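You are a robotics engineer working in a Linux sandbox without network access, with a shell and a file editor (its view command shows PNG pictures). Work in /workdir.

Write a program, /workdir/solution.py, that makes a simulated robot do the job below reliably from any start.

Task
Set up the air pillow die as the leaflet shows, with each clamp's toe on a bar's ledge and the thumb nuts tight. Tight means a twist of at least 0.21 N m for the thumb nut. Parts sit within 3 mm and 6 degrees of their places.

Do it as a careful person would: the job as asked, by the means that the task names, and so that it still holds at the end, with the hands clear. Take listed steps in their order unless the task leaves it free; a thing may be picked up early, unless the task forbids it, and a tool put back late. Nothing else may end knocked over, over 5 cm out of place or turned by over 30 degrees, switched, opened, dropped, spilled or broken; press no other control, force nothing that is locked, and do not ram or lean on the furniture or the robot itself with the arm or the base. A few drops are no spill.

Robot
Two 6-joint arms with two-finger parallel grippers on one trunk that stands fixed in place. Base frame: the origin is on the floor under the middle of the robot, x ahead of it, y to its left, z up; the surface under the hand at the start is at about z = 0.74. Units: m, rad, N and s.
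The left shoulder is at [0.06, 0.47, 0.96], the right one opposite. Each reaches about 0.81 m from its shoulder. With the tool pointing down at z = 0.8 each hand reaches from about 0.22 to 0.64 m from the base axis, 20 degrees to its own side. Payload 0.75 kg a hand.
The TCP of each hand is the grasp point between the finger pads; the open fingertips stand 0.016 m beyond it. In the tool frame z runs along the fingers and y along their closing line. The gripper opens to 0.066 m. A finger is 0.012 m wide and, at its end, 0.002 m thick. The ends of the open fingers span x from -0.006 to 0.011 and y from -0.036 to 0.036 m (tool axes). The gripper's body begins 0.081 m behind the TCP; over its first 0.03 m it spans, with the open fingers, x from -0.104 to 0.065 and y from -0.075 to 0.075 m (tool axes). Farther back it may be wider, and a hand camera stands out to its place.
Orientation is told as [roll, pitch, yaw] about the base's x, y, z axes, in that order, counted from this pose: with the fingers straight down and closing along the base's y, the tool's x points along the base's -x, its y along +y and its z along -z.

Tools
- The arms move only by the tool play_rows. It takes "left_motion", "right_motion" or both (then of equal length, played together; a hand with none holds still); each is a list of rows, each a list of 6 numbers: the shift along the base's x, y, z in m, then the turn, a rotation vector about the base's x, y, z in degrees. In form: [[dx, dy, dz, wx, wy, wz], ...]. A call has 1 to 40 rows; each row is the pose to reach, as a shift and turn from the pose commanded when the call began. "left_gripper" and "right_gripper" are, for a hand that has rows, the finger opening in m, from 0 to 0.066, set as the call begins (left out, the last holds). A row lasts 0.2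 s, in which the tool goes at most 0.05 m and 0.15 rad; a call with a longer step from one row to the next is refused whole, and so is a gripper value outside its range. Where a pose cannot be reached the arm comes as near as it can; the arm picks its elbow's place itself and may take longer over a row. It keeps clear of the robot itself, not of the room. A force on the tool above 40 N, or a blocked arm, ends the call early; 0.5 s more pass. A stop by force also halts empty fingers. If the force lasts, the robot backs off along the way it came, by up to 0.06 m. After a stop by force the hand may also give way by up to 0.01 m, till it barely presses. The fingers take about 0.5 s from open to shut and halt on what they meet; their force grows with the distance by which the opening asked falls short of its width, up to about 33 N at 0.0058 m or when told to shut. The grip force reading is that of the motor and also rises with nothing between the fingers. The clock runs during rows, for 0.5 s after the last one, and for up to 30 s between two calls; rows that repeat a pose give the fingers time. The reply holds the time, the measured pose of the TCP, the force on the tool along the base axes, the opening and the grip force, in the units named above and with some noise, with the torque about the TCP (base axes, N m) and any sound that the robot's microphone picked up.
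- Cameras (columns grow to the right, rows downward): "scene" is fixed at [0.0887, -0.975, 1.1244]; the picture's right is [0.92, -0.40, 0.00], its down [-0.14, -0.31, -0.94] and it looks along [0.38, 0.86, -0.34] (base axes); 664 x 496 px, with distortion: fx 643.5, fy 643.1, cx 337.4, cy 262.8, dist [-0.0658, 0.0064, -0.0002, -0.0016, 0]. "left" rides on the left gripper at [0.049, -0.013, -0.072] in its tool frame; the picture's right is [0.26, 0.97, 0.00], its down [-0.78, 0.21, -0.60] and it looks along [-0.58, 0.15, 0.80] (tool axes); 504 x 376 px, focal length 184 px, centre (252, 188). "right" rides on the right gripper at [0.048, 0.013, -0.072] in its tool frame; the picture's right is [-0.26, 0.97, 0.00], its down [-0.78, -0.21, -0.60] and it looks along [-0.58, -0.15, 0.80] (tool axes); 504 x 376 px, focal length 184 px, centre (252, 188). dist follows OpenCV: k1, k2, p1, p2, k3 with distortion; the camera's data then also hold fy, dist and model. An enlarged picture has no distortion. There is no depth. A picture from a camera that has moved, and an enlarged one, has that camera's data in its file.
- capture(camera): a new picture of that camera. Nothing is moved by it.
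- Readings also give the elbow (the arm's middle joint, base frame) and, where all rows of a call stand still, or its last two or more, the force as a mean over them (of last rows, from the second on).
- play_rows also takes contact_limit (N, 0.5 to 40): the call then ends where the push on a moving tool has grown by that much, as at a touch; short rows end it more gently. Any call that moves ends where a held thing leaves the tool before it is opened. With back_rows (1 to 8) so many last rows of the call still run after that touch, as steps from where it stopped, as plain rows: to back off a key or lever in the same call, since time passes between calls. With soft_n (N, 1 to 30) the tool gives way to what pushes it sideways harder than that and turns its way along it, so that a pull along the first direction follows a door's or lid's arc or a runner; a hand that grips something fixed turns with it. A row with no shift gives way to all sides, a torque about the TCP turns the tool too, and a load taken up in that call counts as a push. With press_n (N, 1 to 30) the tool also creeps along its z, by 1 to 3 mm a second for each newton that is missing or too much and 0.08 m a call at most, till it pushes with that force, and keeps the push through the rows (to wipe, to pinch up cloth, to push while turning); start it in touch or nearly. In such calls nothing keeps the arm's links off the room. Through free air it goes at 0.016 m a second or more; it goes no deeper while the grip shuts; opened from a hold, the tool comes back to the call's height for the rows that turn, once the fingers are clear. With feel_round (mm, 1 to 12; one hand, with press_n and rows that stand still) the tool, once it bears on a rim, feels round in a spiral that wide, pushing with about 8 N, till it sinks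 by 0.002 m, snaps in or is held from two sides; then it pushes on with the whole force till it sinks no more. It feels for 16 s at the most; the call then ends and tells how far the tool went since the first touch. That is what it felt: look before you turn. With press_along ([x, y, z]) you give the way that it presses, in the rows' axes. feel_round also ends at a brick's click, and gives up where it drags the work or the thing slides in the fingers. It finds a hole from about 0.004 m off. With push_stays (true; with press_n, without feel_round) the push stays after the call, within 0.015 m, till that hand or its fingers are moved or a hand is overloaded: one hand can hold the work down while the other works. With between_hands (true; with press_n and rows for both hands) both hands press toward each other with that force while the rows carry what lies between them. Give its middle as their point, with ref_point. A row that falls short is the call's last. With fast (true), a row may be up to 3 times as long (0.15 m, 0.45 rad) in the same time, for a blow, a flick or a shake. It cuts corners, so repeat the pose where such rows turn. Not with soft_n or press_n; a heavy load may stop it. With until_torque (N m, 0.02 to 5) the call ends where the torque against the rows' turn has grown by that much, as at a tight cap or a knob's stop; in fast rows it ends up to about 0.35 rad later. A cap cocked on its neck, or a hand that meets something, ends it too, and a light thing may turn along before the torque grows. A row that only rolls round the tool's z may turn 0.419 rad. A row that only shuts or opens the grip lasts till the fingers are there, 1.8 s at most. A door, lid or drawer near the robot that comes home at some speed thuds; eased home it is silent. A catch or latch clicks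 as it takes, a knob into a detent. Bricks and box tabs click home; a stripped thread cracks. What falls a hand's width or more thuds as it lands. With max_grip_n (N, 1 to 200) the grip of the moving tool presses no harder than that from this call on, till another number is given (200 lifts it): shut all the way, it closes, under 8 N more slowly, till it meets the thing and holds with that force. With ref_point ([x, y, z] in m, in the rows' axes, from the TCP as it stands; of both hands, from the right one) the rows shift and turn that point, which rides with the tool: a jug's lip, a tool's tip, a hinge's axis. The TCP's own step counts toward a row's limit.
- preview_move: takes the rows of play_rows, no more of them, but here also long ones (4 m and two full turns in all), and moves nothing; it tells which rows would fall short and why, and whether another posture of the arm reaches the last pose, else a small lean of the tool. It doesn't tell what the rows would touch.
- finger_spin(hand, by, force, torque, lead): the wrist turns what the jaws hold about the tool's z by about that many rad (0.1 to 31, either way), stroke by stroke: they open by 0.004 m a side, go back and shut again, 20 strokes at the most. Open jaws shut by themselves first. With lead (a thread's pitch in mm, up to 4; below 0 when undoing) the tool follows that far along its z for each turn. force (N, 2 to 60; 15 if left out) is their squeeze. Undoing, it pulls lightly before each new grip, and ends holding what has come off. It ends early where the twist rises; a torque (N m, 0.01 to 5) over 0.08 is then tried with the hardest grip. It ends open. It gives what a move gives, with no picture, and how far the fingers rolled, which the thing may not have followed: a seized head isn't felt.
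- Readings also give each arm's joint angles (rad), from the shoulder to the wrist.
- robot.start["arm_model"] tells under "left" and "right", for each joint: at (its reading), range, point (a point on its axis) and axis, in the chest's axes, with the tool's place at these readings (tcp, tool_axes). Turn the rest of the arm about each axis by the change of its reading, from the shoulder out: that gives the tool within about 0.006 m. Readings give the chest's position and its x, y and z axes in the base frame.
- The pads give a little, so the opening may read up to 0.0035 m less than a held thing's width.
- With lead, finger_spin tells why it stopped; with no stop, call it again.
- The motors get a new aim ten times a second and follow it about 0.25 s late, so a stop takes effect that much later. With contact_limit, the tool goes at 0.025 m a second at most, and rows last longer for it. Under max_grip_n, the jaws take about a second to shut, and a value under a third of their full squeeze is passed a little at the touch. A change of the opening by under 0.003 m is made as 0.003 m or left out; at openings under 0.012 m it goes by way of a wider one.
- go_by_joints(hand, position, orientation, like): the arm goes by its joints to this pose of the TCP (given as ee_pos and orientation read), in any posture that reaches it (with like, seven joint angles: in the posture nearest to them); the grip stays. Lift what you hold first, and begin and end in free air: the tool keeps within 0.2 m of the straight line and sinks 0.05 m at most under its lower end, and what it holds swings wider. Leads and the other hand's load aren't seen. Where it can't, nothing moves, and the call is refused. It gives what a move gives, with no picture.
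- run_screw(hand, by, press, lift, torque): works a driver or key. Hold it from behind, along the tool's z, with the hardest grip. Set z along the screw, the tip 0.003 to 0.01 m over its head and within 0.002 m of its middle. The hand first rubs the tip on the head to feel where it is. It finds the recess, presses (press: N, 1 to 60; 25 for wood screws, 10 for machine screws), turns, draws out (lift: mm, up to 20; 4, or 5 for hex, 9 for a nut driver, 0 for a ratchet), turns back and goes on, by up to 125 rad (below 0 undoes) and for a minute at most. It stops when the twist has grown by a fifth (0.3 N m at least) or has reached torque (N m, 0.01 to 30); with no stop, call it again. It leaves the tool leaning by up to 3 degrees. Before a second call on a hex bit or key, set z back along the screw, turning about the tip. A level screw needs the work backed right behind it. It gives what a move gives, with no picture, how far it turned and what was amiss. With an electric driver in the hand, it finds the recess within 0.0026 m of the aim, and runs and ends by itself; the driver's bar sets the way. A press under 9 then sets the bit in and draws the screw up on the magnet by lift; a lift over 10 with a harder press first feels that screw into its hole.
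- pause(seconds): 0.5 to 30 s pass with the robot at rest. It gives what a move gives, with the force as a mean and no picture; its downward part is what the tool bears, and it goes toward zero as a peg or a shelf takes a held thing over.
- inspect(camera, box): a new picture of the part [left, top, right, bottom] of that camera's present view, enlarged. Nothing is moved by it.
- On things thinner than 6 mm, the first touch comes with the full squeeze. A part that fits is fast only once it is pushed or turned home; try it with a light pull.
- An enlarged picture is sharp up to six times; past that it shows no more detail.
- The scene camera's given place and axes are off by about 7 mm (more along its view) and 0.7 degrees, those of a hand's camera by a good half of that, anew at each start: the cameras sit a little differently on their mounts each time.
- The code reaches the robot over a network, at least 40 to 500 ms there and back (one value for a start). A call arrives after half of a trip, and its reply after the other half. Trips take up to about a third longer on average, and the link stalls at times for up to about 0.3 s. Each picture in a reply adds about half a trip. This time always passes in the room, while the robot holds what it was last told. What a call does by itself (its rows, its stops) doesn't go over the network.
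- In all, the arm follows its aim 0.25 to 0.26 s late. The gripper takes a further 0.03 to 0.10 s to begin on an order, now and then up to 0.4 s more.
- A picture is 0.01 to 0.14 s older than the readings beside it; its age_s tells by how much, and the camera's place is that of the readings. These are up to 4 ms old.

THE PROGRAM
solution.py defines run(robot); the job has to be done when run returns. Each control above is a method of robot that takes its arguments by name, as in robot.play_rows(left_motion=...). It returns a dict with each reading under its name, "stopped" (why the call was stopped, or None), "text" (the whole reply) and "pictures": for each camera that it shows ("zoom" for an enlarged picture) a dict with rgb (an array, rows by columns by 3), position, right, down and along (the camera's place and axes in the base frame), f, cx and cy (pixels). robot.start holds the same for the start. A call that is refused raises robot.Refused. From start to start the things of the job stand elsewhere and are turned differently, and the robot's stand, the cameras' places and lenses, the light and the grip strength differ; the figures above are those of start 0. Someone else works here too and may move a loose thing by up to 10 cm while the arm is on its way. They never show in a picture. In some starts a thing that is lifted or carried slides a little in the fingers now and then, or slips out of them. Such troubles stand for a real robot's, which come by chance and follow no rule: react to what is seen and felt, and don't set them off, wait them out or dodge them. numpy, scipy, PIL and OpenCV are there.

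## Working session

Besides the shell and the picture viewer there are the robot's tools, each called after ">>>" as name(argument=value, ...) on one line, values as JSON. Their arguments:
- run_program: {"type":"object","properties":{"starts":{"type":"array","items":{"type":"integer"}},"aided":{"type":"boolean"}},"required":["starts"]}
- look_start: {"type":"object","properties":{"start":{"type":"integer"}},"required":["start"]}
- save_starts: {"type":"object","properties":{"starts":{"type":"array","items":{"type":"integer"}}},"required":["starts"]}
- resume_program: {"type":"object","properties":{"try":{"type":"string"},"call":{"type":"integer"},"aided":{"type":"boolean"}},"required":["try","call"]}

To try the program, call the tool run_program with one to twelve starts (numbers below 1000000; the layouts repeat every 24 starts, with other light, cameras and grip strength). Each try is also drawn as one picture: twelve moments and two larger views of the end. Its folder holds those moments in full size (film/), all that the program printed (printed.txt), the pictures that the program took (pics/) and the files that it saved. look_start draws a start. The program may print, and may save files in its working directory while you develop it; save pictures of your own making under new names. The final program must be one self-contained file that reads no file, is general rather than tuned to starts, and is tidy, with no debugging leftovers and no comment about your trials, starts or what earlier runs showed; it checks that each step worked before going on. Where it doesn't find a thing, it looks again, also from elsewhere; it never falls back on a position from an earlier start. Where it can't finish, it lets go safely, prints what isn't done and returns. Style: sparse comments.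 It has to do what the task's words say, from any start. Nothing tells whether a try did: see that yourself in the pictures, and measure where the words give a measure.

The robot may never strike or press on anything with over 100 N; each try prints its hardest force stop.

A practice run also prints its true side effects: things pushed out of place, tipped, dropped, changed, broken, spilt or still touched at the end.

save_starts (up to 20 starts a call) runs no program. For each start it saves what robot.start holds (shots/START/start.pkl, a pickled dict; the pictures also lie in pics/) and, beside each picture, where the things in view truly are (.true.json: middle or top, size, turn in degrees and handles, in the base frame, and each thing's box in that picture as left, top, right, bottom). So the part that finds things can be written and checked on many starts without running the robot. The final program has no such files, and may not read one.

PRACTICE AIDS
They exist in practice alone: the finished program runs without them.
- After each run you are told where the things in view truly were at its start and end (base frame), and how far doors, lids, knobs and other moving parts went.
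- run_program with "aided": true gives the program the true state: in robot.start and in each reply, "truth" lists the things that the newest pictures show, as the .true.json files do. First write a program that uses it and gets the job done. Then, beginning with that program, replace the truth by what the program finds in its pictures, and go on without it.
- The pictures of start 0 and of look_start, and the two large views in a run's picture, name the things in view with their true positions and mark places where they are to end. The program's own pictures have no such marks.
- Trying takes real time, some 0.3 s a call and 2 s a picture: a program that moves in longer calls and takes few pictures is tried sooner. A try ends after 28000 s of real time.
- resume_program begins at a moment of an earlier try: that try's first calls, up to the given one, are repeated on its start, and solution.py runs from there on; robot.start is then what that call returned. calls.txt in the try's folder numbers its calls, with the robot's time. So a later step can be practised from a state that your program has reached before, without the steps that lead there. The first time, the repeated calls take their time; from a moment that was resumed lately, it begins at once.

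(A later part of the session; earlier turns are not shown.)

```bash
cd /workdir; ls; ls src tmp runs | head -150; wc -l src/*.py; cat src/arm.py
```

```text
build.py
old
pics
runs
shots
solution.py
src
start0
tmp
runs:
002_start0
004_start0
005_start0
005_start24
006_start0
007_start0
008_start1
008_start9
009_start9
010_start9
011_start9
012_start1
012_start17
012_start2
012_start9
013_start1
013_start17
013_start22
013_start5
014_start1
014_start7
015_start1
016_start1
017_start1
018_start1
019_start9
020_start1
020_start22
020_start8
021_start22
022_start22
023_start22
024_start22
025_start26
025_start27
025_start28
025_start29
025_start30
025_start33
025_start37
025_start38
025_start41
025_start43
025_start46
025_start48

src:
ORDER
arm.py
dev.py
e0.py
e1.py
e10.py
e2.py
e3.py
e4.py
e5.py
e6.py
e7.py
e8.py
e9.py
exp_base.py
job.py
kin.py
mesh.py
models.py
move.py
nojob.py
plan.py
see.py
state.py
vis.py
world.py

tmp:
a.png
b.png
ba.py
bench0.pkl
bench1.pkl
bench10.pkl
bench11.pkl
bench12.pkl
bench13.pkl
bench14.pkl
bench15.pkl
bench16.pkl
bench17.pkl
bench18.pkl
bench19.pkl
bench2.pkl
bench20.pkl
bench21.pkl
bench22.pkl
bench23.pkl
bench3.pkl
bench4.pkl
bench5.pkl
bench6.pkl
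bench7.pkl
bench8.pkl
bench9.pkl
c.png
cal.pkl
d.png
ed.py
edit.py
err.pkl
ev.sh
fake.py
far.py
far2.py
far3.py
far4.py
fing.pkl
fing.py
k.py
layouts.pkl
lib.py
m0.png
m1.png
models0.py
mont.py
nutplot.py
plate_ba.pkl
plate_ba2.pkl
plate_ba3.pkl
plate_init.pkl
plates.pkl
plates.py
s1.txt
s2.txt
seated_020_start1.pkl
seated_020_start8.pkl
sheet.py
snap.py
study.py
t.py
t1.py
t2.py
t3.py
top.png
top.py
views.pkl
why.py
zs.py
   227 src/arm.py
    62 src/dev.py
    18 src/e0.py
    19 src/e1.py
    34 src/e10.py
    52 src/e2.py
    35 src/e3.py
    13 src/e4.py
     7 src/e5.py
    84 src/e6.py
    85 src/e7.py
    92 src/e8.py
    71 src/e9.py
    42 src/exp_base.py
   359 src/job.py
   134 src/kin.py
    64 src/mesh.py
    73 src/models.py
   175 src/move.py
     0 src/nojob.py
   223 src/plan.py
   237 src/see.py
     9 src/state.py
   206 src/vis.py
   142 src/world.py
  2463 total

HEAVY = 11.6


def nominal_eye(side):
    axes = [[0.2565 * side, -0.7755, -0.577], [0.9665, 0.2057 * side, 0.1535 * side], [0, -0.597, 0.802]]
    return pose(axes, (0.0485, -0.0127 * side, -0.072))


def between(a, b, f):
    t = a @ spin(f * rotvec(inv(a) @ b))
    t[:3, 3] = a[:3, 3] + f * (b[:3, 3] - a[:3, 3])
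    return t


def strides(a, b, reach, turn):
    """How many steps of at most `reach` and `turn` lie between poses."""
    d = apart(b, a)
    return np.maximum(norm(d[..., :3]) / reach, norm(d[..., 3:]) / turn)


class Upset(Exception):
    """A move was cut short, or a load has left the fingers."""


class Posture:
    """An arm's true kinematics, learnt from its camera's sights of the plate."""

    # Doubt in the base's pose, the joints' zeros, their flex and the camera's mount.
    DOUBT = np.r_[0.03, 0.03, 0.005, 0.005, 0.005, 0.02, 0.025, 0.008, 0.008, 0.07, 0.04, 0.07, 0.0005,
                  [0.001] * 3, [0.007] * 3]
    NOISE = np.diag(np.r_[[0.00025] * 3, [0.0012] * 3] ** 2)
    ELBOW = 0.17

    def __init__(self, chain, base):
        self.chain, self.side = chain, np.sign(chain.shoulder[1])
        self.base0, self.eye0 = base, nominal_eye(self.side)
        self.tool = inv(self.eye0)
        self.load = 0.0
        self.forget()

    def forget(self):
        self.sights, self.cover = [], np.diag(self.DOUBT ** 2)
        self.adopt(np.zeros(len(self.DOUBT)))

    def adopt(self, p):
        self.params = p
        self.base, self.eye = nudge(self.base0, p[:6]), nudge(self.eye0, p[13:])
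        self.zero, self.flex = p[6:12], p[12]
        self.shoulder = apply(self.base, self.chain.shoulder)

    def camera(self, q, load=None):
        sag = self.flex * self.chain.torques(q, self.load if load is None else load)
        return self.base @ self.chain.fk(q + self.zero + sag) @ self.eye

    def fk(self, q):
        return self.camera(q) @ self.tool

    def ik(self, t, clip=False):
        """Joint readings for a tool pose; with clip, a pose out of reach is drawn toward the shoulder."""
        q = self.chain.ik(inv(self.base) @ t @ inv(self.eye @ self.tool), (self.ELBOW + 0.03) * clip) - self.zero
        return q - self.flex * self.chain.torques(q, self.load)

    def slack(self, q):
        """How far the joints are from their limits, a straight elbow and a straight wrist."""
        low = np.maximum(self.chain.limits[0] + 0.06, [-2, -2, self.chain.bend + self.ELBOW, -2.2, 0.3, -4])
        high = np.minimum(self.chain.limits[1] - [0.06, 0, 0.06, 0.06, 0.06, 0.06], [2, 2, 2.7, 2.2, 4, 4])
        return np.minimum(q - low, high - q).min(-1)

    def slopes(self, function):
        p, value, columns = self.params, function(), []
        for step in np.eye(len(p)) * 1e-6:
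            self.adopt(p + step)
            columns.append((function() - value) / 1e-6)
        self.adopt(p)
        return value, np.stack(columns, -1)

    def doubt(self, q):
        """Covariance of the plate's pose as the camera should see it, about the camera."""
        cam = self.camera(q)
        _, jac = self.slopes(lambda: apart(inv(self.camera(q)), inv(cam), cam[:3, 3]))
        return jac @ self.cover @ jac.T + self.NOISE

    def learn(self, q, fit):
        weight = inv(inv(fit.info / 2 + np.eye(6) * 10) + self.NOISE)
        self.sights.append((q, self.load, fit.t, inv(fit.t)[:3, 3], weight))
        qs, loads, seen, eyes, weights = map(np.array, zip(*self.sights))
        for _ in range(4 if len(qs) < 8 else 2):
            miss, jac = self.slopes(lambda: apart(inv(self.camera(qs, loads)), seen, eyes))
            chi = np.einsum("ni,nij,nj->n", miss, weights, miss)
            trust = 1 / (1 + chi / 15) if len(qs) > 3 else np.ones(len(qs))
            pull = jac.swapaxes(1, 2) @ weights * trust[:, None, None]
            self.cover = inv((pull @ jac).sum(0) + np.diag(self.DOUBT ** -2))
            self.adopt(self.params - self.cover @ ((pull @ miss[..., None]).sum(0)[:, 0] + self.params / self.DOUBT ** 2))
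        self.chi = chi  #DBG


class Arm(Posture):
    """Drives the soft joints: each aim leads its goal by the joint's sag and friction."""

    def __init__(self, robot, hand, base):
        super().__init__(Chain(robot.start["arm_model"][hand], np.array(robot.start["chest position"])), base)
        self.robot, self.hand = robot, hand
        self.held, self.grasp, self.lost = None, None, True
        self.bias = np.zeros((2, 6))
        self.note(robot.start)
        self.aim = self.q.copy()

    def note(self, reply):
        self.reply = reply
        self.q = self.chain.ik(read_pose(reply, self.hand))
        self.opening = reply[self.hand + "_opening"]

    @property
    def pose(self):
        return self.fk(self.q)

    def play(self, q):
        """The middle and half width of the band round its aim in which each joint sticks."""
        torque = self.chain.torques(q, self.load)
        sag = (np.array([0, 2.2, 0, 0, 0, 0]) + np.array([0, 2.25, 2.05, 10, 5.5, 0]) * torque) / 1000
        stick = (np.array([2.5, 4.6, 4.5, 2.5, 1, 2.5]) + np.array([0, 1.28, 0.5, 0, 0, 0]) * np.abs(torque)) / 1000
        return sag + self.bias.mean(0), np.maximum(stick + (self.bias[1] - self.bias[0]) / 2, 0)

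    def sync(self, q):
        aim = q - self.play(q)[0]
        t = self.chain.fk(aim)
        self.note(self.robot.go_by_joints(
            hand=self.hand, position=t[:3, 3].tolist(), like=np.insert(aim * self.chain.sign, 2, 0).tolist(),
            orientation=Rotation.from_matrix((t @ DOWN)[:3, :3]).as_euler("xyz").tolist()))
        self.aim, self.lost = aim, False

    def send(self, aims, opening=None, **options):
        aims = np.array([self.aim, *np.clip(aims, *self.chain.limits + [[0.001], [-0.001]])])
        poses = self.chain.fk(aims)
        counts = np.floor(strides(poses[:-1], poses[1:], 0.047, 0.142)).astype(int) + 1
        aims = np.vstack([np.linspace(a, b, n + 1)[1:] for a, b, n in zip(aims, aims[1:], counts)])
        if opening is not None:
            options[self.hand + "_gripper"] = opening
        for part in np.array_split(aims, len(aims) // 40 + 1):
            start, poses = self.chain.fk(self.aim), self.chain.fk(part)
            rows = np.c_[poses[:, :3, 3] - start[:3, 3], np.degrees(rotvec(poses @ inv(start)))]
            self.note(self.robot.play_rows(**{self.hand + "_motion": rows.tolist()}, **options))
            self.aim = part[-1]
            if self.reply["stopped"]:
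                self.aim, self.lost = self.q - self.play(self.q)[0], True
            if self.reply["stopped"] or self.dropped():
                raise Upset(self.reply["stopped"] or "the load has gone")

    def dropped(self):
        return self.held is not None and self.opening < WIDTH[self.held.kind] - 0.005

    def strained(self, q):
        return self.chain.torques(q, self.load)[1] > HEAVY

    def follow(self, path, free=True, **options):
        """Lead the joints through a list of readings; in free air, learn from the miss."""
        q, way, turned, aims = self.q.copy(), np.zeros(6), self.q.copy(), []
        before = self.q  #DBG
        for a, b in zip([self.q, *path], path):
            for goal in np.linspace(a, b, 2 + self.strained(a) * int(max(a[1] - b[1], 0) / 0.012))[1:]:
                (sag, stick), moves = self.play(goal), np.abs(goal - q) > 0.0005
                sign = np.where(moves, np.sign(goal - q), way)
                turned, way, q = np.where(sign != way, q, turned), sign, np.where(moves, goal, q)
                aims.append(q - sag + way * stick)
                if way[1] < 0 and self.strained(q):
                    self.send(aims, **options)
                    self.await_shoulder(q[1])
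                    aims, free = aims[-1:], False
        self.send(aims + [aims[-1], q - sag], **options)
        keep("follow", hand=self.hand, before=before, goal=q, q=self.q, edge=aims[-1], aim=self.aim, way=way, turned=turned, n=len(path), load=self.load, free=free)  #DBG
        if free:
            for j in np.flatnonzero((q - turned) * way > 0.003):
                self.bias[int(way[j] < 0), j] += 0.25 * np.clip(self.q[j] - q[j], -0.008, 0.008)

    def await_shoulder(self, angle):
        """At the end of its strength the shoulder only creeps upward."""
        for _ in range(10):
            if self.q[1] < angle + 0.002:
                break
            self.note(self.robot.pause(seconds=min(500 * (self.q[1] - angle), 4)))
        if _ > 0: dbg("   haul", _, (self.q[1] - angle) * 1000, self.chain.torques(self.q, self.load)[1], self.reply["time_s"])  #DBG

    def line(self, goal, step=0.01, start=None):
        start = self.pose if start is None else start
        n = int(strides(start, goal, step, min(0.12, 8 * step))) + 1
        return list(self.ik(np.array([between(start, goal, (i + 1) / n) for i in range(n)]), True))

    def arc(self, a, b, speed=1.0):
        fine = np.linspace(a, b, 25)
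        poses = self.chain.fk(fine)
        way = np.r_[0, np.cumsum(strides(poses[:-1], poses[1:], 0.04 * speed, 0.135))]
        return list(a + np.outer(np.interp(np.linspace(0, way[-1], int(way[-1]) + 2), way, np.linspace(0, 1, 25)), b - a)[1:])

    def miss(self, goal):
        now = self.pose
        return np.r_[now[:3, 3] - goal[:3, 3], rotvec(now @ inv(goal))]

    def settle(self, goal, side, up, step=0.008, tries=12, **options):
        """Go straight to a pose, and again till the miss is small."""
        for k in range(tries):
            self.follow(self.line(goal, step), **options)
            miss = self.miss(goal)
            if max(norm(miss[:2]) / side, abs(miss[2]) / up, norm(miss[3:]) / 0.012) < 1 + k / 10:
                break
        dbg("   settle", k, miss * 1000)  #DBG
        return miss

    def jaws(self, opening):
        self.send([self.aim], opening)

    def twist(self):
        """The torque that holds back a clockwise turn about the vertical, from the last joint alone."""
        axis = read_pose(self.reply, self.hand)[:3, 2]
        return axis @ self.reply[self.hand + "_wrist_torque"] / axis[2]

    def shot(self, box=None):
        if box is None:
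            return self.robot.capture(camera=self.hand)["pictures"][self.hand]
        return self.robot.inspect(camera=self.hand, box=[int(b) for b in box])["pictures"]["zoom"]

    def picture(self, box=None):
        pic = Picture(self.shot(box))
        pic.hide_fingers(self.tool, self.opening)
        if box is None:
            self.frame = pic
        return pic
```

```bash
cd /workdir; cat src/world.py src/models.py src/mesh.py
```

```text
TABLE = -0.016
ABOVE = 0.044
COUNT = {"ring": 1, "spot": 2, "corner": 4, "long": 2, "short": 2, "clamp": 4, "nut": 4}
WIDTH = {"ring": 0.04, "spot": 0.02, "corner": 0.012, "long": 0.012, "short": 0.012, "clamp": 0.024, "nut": 0.027}
MASS = {"ring": 0.13, "spot": 0.05, "corner": 0.15, "long": 0.38, "short": 0.19, "clamp": 0.07, "nut": 0.05}
BRASS = ("ring", "spot", "corner", "long", "short")
BARS = ("long", "short")
ROUND = ("ring", "spot", "nut")
STUDS = [rz(k * PI / 2) @ shift(d) for k, d in enumerate((0.102, 0.132, 0.102, 0.132))]
SEATS = {
    "ring": [shift(0, 0.04)],
    "spot": [shift(0, -0.0121), shift(0, -0.05)],
    "corner": [shift(0.03 * x, 0.06 * y, -0.006) @ rz(math.atan2(y, x)) @ shift(0.03) for x in (1, -1) for y in (1, -1)],
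    "long": [rz(a) @ shift(0.06, 0, -0.006) for a in (0, PI)],
    "short": [rz(a) @ shift(0.09, 0, -0.006) for a in (PI / 2, -PI / 2)],
    "clamp": STUDS,
    "nut": [t @ shift(z=0.01) for t in STUDS],
}


def box(x0, x1, y0, y1, z0, z1, round_=0.0, frame=np.eye(4)):
    low, high = np.array([x0, y0, z0]) / 1000, np.array([x1, y1, z1]) / 1000
    return frame @ shift(*(low + high) / 2), (high - low) / 2, round_ / 1000


def post(r, z0, z1, frame=np.eye(4)):
    return box(-r, r, -r, r, z0, z1, r, frame)


def rib(half, frame=np.eye(4)):
    return [box(-6, 6, -half, half, 0, 24.5, 0, frame), box(-2.5, 2.5, -half, half, 0, 32, 0, frame),
            box(0, 12, -half, half, 0, 5.7, 0, frame)]


SOLID = {
    "ring": [post(20, 0, 26)],
    "spot": [post(10, 0, 26)],
    "corner": [b for a in np.radians([-30, 0, 30]) for b in rib(9, shift(-0.03) @ rz(a) @ shift(0.0297))],
    "long": rib(59.2),
    "short": rib(29.2),
    "clamp": [box(-26, 14, -12, 12, 0, 10), box(-34, 0, -12, 12, 0, 6)],
    "nut": [post(14, 0, 14)],
}
FIXED = [box(-220, 900, -900, 900, -100, -16), box(-125, 125, -155, 155, -50, 0), post(12, -9, 7, SEATS["ring"][0]),
         *(post(4, -9, 9, t) for t in SEATS["spot"]), *(post(4, -9, 16, t) for t in STUDS),
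         *(box(4, 16, y, y + 2.8, -9, 3.8, 0, t) for t in STUDS for y in (12.7, -15.5))]


def finger_points(opening):
    depth = np.array([15.7, 13, 10, 7, 4, 0, -5, -10, -16, -22, -28, -34, -40, -46, -53, -60]) / 1000
    x0, x1, y0, y1 = (np.interp(-depth, -FINGER[:, 0], FINGER[:, k]) for k in range(1, 5))
    return np.vstack([np.c_[x0 + (x1 - x0) * u, s * (opening / 2 + y0 + (y1 - y0) * v), depth, (0.0157 - depth) * 0.05]
                      for s in (1, -1) for u in (0, 0.33, 0.67, 1) for v in (0, 1)])


def body_points(side):
    """Points on the gripper's body, each with the room that it should be given."""
    rail = [(x, y, z, 4) for x in (-24, 0, 24) for y in np.linspace(-76, 76, 14) for z in (-66, -99)]
    cube = [(x, y - 13 * side, z, 3) for x, z in ((45, -63), (56, -64), (63, -69), (70, -75), (72, -90))
            for y in (-13, -4, 4, 13)]
    depth_camera = [(x, y, z, 5) for x, z in ((-100, -92), (-111, -114), (-85, -98), (-70, -105), (-55, -112),
                                              (-62, -138), (-87, -126)) for y in (-23, -8, 8, 23)]
    wrist = [(0, 0, z, 42) for z in range(-120, -241, -30)]
    return np.array(rail + cube + depth_camera + wrist) / 1000


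def part_points(part):
    mesh = part.mesh
    a, b = mesh.verts[mesh.edges].swapaxes(0, 1)
    pts = np.vstack([a + (b - a) * f for f in np.linspace(0, 1, int(norm(b - a).max() / 0.008) + 2)])
    pts = pts[np.unique(np.round(pts / 0.005), axis=0, return_index=True)[1]]
    return np.c_[pts, np.zeros(len(pts))]


def clearance(boxes, poses, cloud, cap=0.02):
    """For each pose, the least room between the cloud's points and the boxes."""
    pts = apply(poses.reshape(-1, 4, 4), cloud[:, :3]).reshape(-1, 3).astype(np.float32)
    pad = np.tile(cloud[:, 3], len(pts) // len(cloud))
    room = np.full(len(pts), cap)
    low = np.flatnonzero(pts[:, 2] - pad < 0.035 + cap)
    for frame, half, radius in boxes:
        reach = np.abs(frame[:3, :3]) @ half + cap
        near = low if frame[2, 3] + reach[2] < 0.035 + cap else np.arange(len(pts))
        for k in (1, 0, 2):
            near = near[np.abs(pts[near, k] - frame[k, 3]) < reach[k] + pad[near]]
        if len(near):
            d = np.abs((pts[near] - frame[:3, 3]) @ frame[:3, :3]) - half + [radius, radius, 0]
            flat = norm(np.maximum(d[:, :2], 0)) + np.minimum(d[:, :2].max(1), 0) - radius
            gap = np.hypot(np.maximum(flat, 0), np.maximum(d[:, 2], 0)) + np.minimum(np.maximum(flat, d[:, 2]), 0)
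            room[near] = np.minimum(room[near], gap - pad[near])
    return room.reshape(poses.shape[:-2] + (len(cloud),)).min(-1)


class Part:
    def __init__(self, kind, where):
        self.kind, self.mesh, self.pose, self.seat = kind, MESH[kind], where, None
        self.failures, self.low, self.felt, self.tight = 0, False, 0.0, False

    @property
    def centre(self):
        return apply(self.pose, self.mesh.centre)

    def boxes(self, where=None):
        return [((self.pose if where is None else where) @ t, half, r) for t, half, r in SOLID[self.kind]]


class Bench:
    """What is known to stand where."""

    def __init__(self, base):
        self.base, self.parts, self.leads, self.leaflet = base, [], [], None

    def boxes(self, skip=None):
        out = FIXED + [box(-300, 178, -620, 620, 0, 834, 0, self.base)]
        if self.leaflet is not None:
            out.append(box(-6, 90, -222, 222, -20, 310, 0, self.leaflet @ ry(PI / 6)))
        return out + [b for p in self.parts if p is not skip for b in p.boxes()]

    def add(self, part):
        """A new sighting replaces what it overlaps, and the oldest of its kind if there are too many."""
        loose = [p for p in self.parts if p.seat is None]
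        clash = [p for p in loose if clearance(p.boxes(), part.pose, part_points(part)) < -0.003]
        same = [p for p in self.parts if p.kind == part.kind and p not in clash]
        if len(same) >= COUNT[part.kind]:
            clash += sorted((p for p in same if p in loose), key=lambda p: norm(p.centre - part.centre))[:1]
        self.parts = [p for p in self.parts if p not in clash] + [part]

    def lose(self, part):
        self.parts = [p for p in self.parts if p is not part]
        self.leads.append(part.centre)

    def seated(self, seat):
        return next((p for p in self.parts if p.seat is seat), None)

    def level(self, place):
        return np.where((np.abs(place[..., 0]) < 0.125) & (np.abs(place[..., 1]) < 0.155), 0.0, TABLE)

    def on_table(self, place, margin=0.0):
        x, y = place[..., 0], place[..., 1]
        return (x > margin - 0.22) & (x < 0.36 - margin) & (np.abs(y) < 0.69 - margin)


RIB = [(12, 5.7, 0.4), (12, 23.8, 0.3), (8, 32, 1), (4, 32, 1), (0, 23.8, 0.3), (0, 0, 1), (18, 0, 1), (18, 5.7, 1)]


def bar_mesh(length):
    return sweep([(r - 6, z, w) for r, z, w in RIB], [(0, -length / 2, 0), (0, length / 2, 0)], False)


def tube_mesh(foot_bore, bore, outer, top, n):
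    return lathe([(foot_bore, 10, 0), (foot_bore, 0, 0.5), (outer, 0, 1), (outer, 17.2, 0), (top, 26, 1),
                  (bore, 26, 1), (bore, 13, 0)], n=n)


def clamp_mesh():
    body = sweep([(-34, 0, 1), (14, 0, 1), (14, 9.9, 1), (-21.7, 9.9, 0), (-34, 4, 1)],
                 [(0, -11.9, 0), (0, 11.9, 0)], False)
    return join([body, lathe([(5, 9.95, -1), (4.7, 9.95, 1.5)], n=20, solid=False),
                 lathe([(4.7, -0.05, 1.5), (5, -0.05, -1)], n=20, solid=False)])


def peg_mesh(radius, height, x, y, n=16):
    return lathe([(radius, 0, 1), (radius, height - 1.1, 0), (radius - 1.1, height, 0), (0.01, height, -1)],
                 x, y, n, False)


def plate_mesh():
    ring = [(sx * 30, sy * 60.1, (k + i / 8) * PI / 2)
            for k, (sx, sy) in enumerate(((1, 1), (-1, 1), (-1, -1), (1, -1))) for i in range(9)]
    groove = sweep([(54, 0, -1), (43.4, 0, 0), (42.65, -1.2, 1), (42.65, -6, -1), (23.15, -6, -1),
                    (23.15, -1.2, 1), (22.4, 0, 0), (12, 0, -1)], ring, True, False)
    slab = block(-125, 125, -155, 155, -16, 0)
    slab = Mesh(slab.verts, slab.faces, {e: 1.0 if slab.verts[list(e), 2].min() == 0 else 0.3 for e in slab.sharp})
    pieces = [slab, groove, peg_mesh(11.92, 7, 0, 39.95, 28), peg_mesh(3.92, 9, 0, -12.1), peg_mesh(3.92, 9, 0, -50)]
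    for k, s in enumerate((102, 132, 102, 132)):
        fences = [block(s + 4.1, s + 15.9, y, y + 2.8, 0, 3.8) for y in (12.7, -15.5)]
        pieces.append(join([peg_mesh(3.9, 15.9, s, 0), *fences]).moved(rz(k * PI / 2)))
    mesh = join(pieces)
    mesh.tris = mesh.tris[len(slab.tris):]
    return mesh


# Each part stands on its frame's origin; x points to the ledge of an electrode and the heel of a clamp.
MESH = {
    "ring": tube_mesh(12.65, 14.9, 20, 18, 32),
    "spot": tube_mesh(4.65, 4.95, 10, 8.05, 24),
    "corner": sweep([(r + 24, z, w) for r, z, w in RIB],
                    [(-30, 0, a) for a in np.radians(np.linspace(-45, 45, 13))], False),
    "long": bar_mesh(118.4),
    "short": bar_mesh(58.4),
    "clamp": clamp_mesh(),
    "nut": lathe([(4.33, 0, 0.3), (10, 0, -1), (10, 3, -1), (13.8, 3, -1), (13.8, 13.3, -1), (13.45, 14, 1),
                  (4.33, 14, 1.5)]),
    "plate": plate_mesh(),
    "slab": block(-125, 125, -155, 155, -16, 0),
    "leaflet": block(0, 3, -213.5, 213.5, 0, 302).moved(ry(PI / 6)),
}

# Cross-sections of a finger in the tool frame, from the tip back: z, x from, x to, y from, y to.
FINGER = np.array([(15.7, -1.6, 8.25, 0, 1.7), (-22, -15, 15.85, 3.65, 18.4), (-33, -19, 19, 4.7, 22.5),
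                   (-39, -21.5, 25.5, 5.3, 24), (-46, -24.5, 28.5, 6, 25), (-53, -26, 27, 6.7, 25.5),
                   (-58, -26, 22.5, 7, 26), (-80, -22, 22, 7, 27)]) / 1000


def finger_corners(opening, side):
    return np.array([[(x, side * (y + opening / 2), z) for x, y in ((a, c), (a, d), (b, d), (b, c))]
                     for z, a, b, c, d in FINGER])


def fingers_mesh(opening):
    faces = [(i, (i + 1) % 4, (i + 1) % 4 + 4, i + 4) for i in range(4)] + [(3, 2, 1, 0), (4, 5, 6, 7)]
    cut = {(4, 5): -1, (5, 6): -1, (6, 7): -1, (4, 7): -1}
    return join([Mesh(finger_corners(opening, s)[:2].reshape(-1, 3), [f[::s] for f in faces], cut) for s in (1, -1)])


class Mesh:
    """Flat faces with their edges; a smooth edge shows only where it is an outline."""

    def __init__(self, verts, faces, sharp):
        self.verts, self.faces, self.sharp = np.asarray(verts, float), faces, sharp
        self.tris = np.array([(f[0], f[i], f[i + 1]) for f in faces for i in range(1, len(f) - 1)])
        v = self.verts
        normals = np.array([np.cross(v[list(f)], np.roll(v[list(f)], -1, 0)).sum(0) for f in faces])
        self.normals = normals / (np.linalg.norm(normals, axis=1, keepdims=True) + 1e-18)
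        self.anchors = v[[f[0] for f in faces]]
        sides = {}
        for k, f in enumerate(faces):
            for a, b in zip(f, f[1:] + f[:1]):
                sides.setdefault((min(a, b), max(a, b)), []).append(k)
        self.edges = np.array(list(sides))
        self.sides = np.array([(s[0], s[-1]) for s in sides.values()])
        self.weight = np.array([sharp.get(e, 0.0) for e in sides])
        self.centre = (v.min(0) + v.max(0)) / 2
        self.radius = np.linalg.norm(v - self.centre, axis=1).max()

    def moved(self, t):
        return Mesh(apply(t, self.verts), self.faces, self.sharp)


def join(meshes):
    verts, faces, sharp, n = [], [], {}, 0
    for m in meshes:
        verts.append(m.verts)
        faces += [tuple(i + n for i in f) for f in m.faces]
        sharp.update({(a + n, b + n): w for (a, b), w in m.sharp.items()})
        n += len(m.verts)
    return Mesh(np.vstack(verts), faces, sharp)


def sweep(profile, path, loop, solid=True):
    """Sweep (offset, height, crease weight) along (x, y, heading of the offset), anticlockwise."""
    n, m = len(profile), len(path)
    verts = [(x + r * math.cos(a), y + r * math.sin(a), z) for x, y, a in path for r, z, _ in profile]
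    faces, sharp = [], {}
    for j in range(m if loop else m - 1):
        a, b = j * n, (j + 1) % m * n
        for i in range(n):
            k = (i + 1) % n
            if solid or k:
                faces.append((a + i, b + i, b + k, a + k))
            sharp[min(a, b) + i, max(a, b) + i] = profile[i][2]
    if not loop:
        faces += [tuple(range(n)), tuple((m - 1) * n + (n - i) % n for i in range(n))]
        for a in (0, (m - 1) * n):
            for i in range(n):
                sharp[a + min(i, (i + 1) % n), a + max(i, (i + 1) % n)] = 1.0
    return Mesh(np.array(verts) / 1000, faces, sharp)


def lathe(profile, x=0.0, y=0.0, n=32, solid=True):
    grow = 1 + PI ** 2 / (3 * n * n)
    return sweep([(r * grow, z, w) for r, z, w in profile],
                 [(x, y, 2 * PI * i / n) for i in range(n)], True, solid)


def block(x0, x1, y0, y1, z0, z1):
    return sweep([(x0, z0, 1), (x1, z0, 1), (x1, z1, 1), (x0, z1, 1)], [(0, y0, 0), (0, y1, 0)], False)
```

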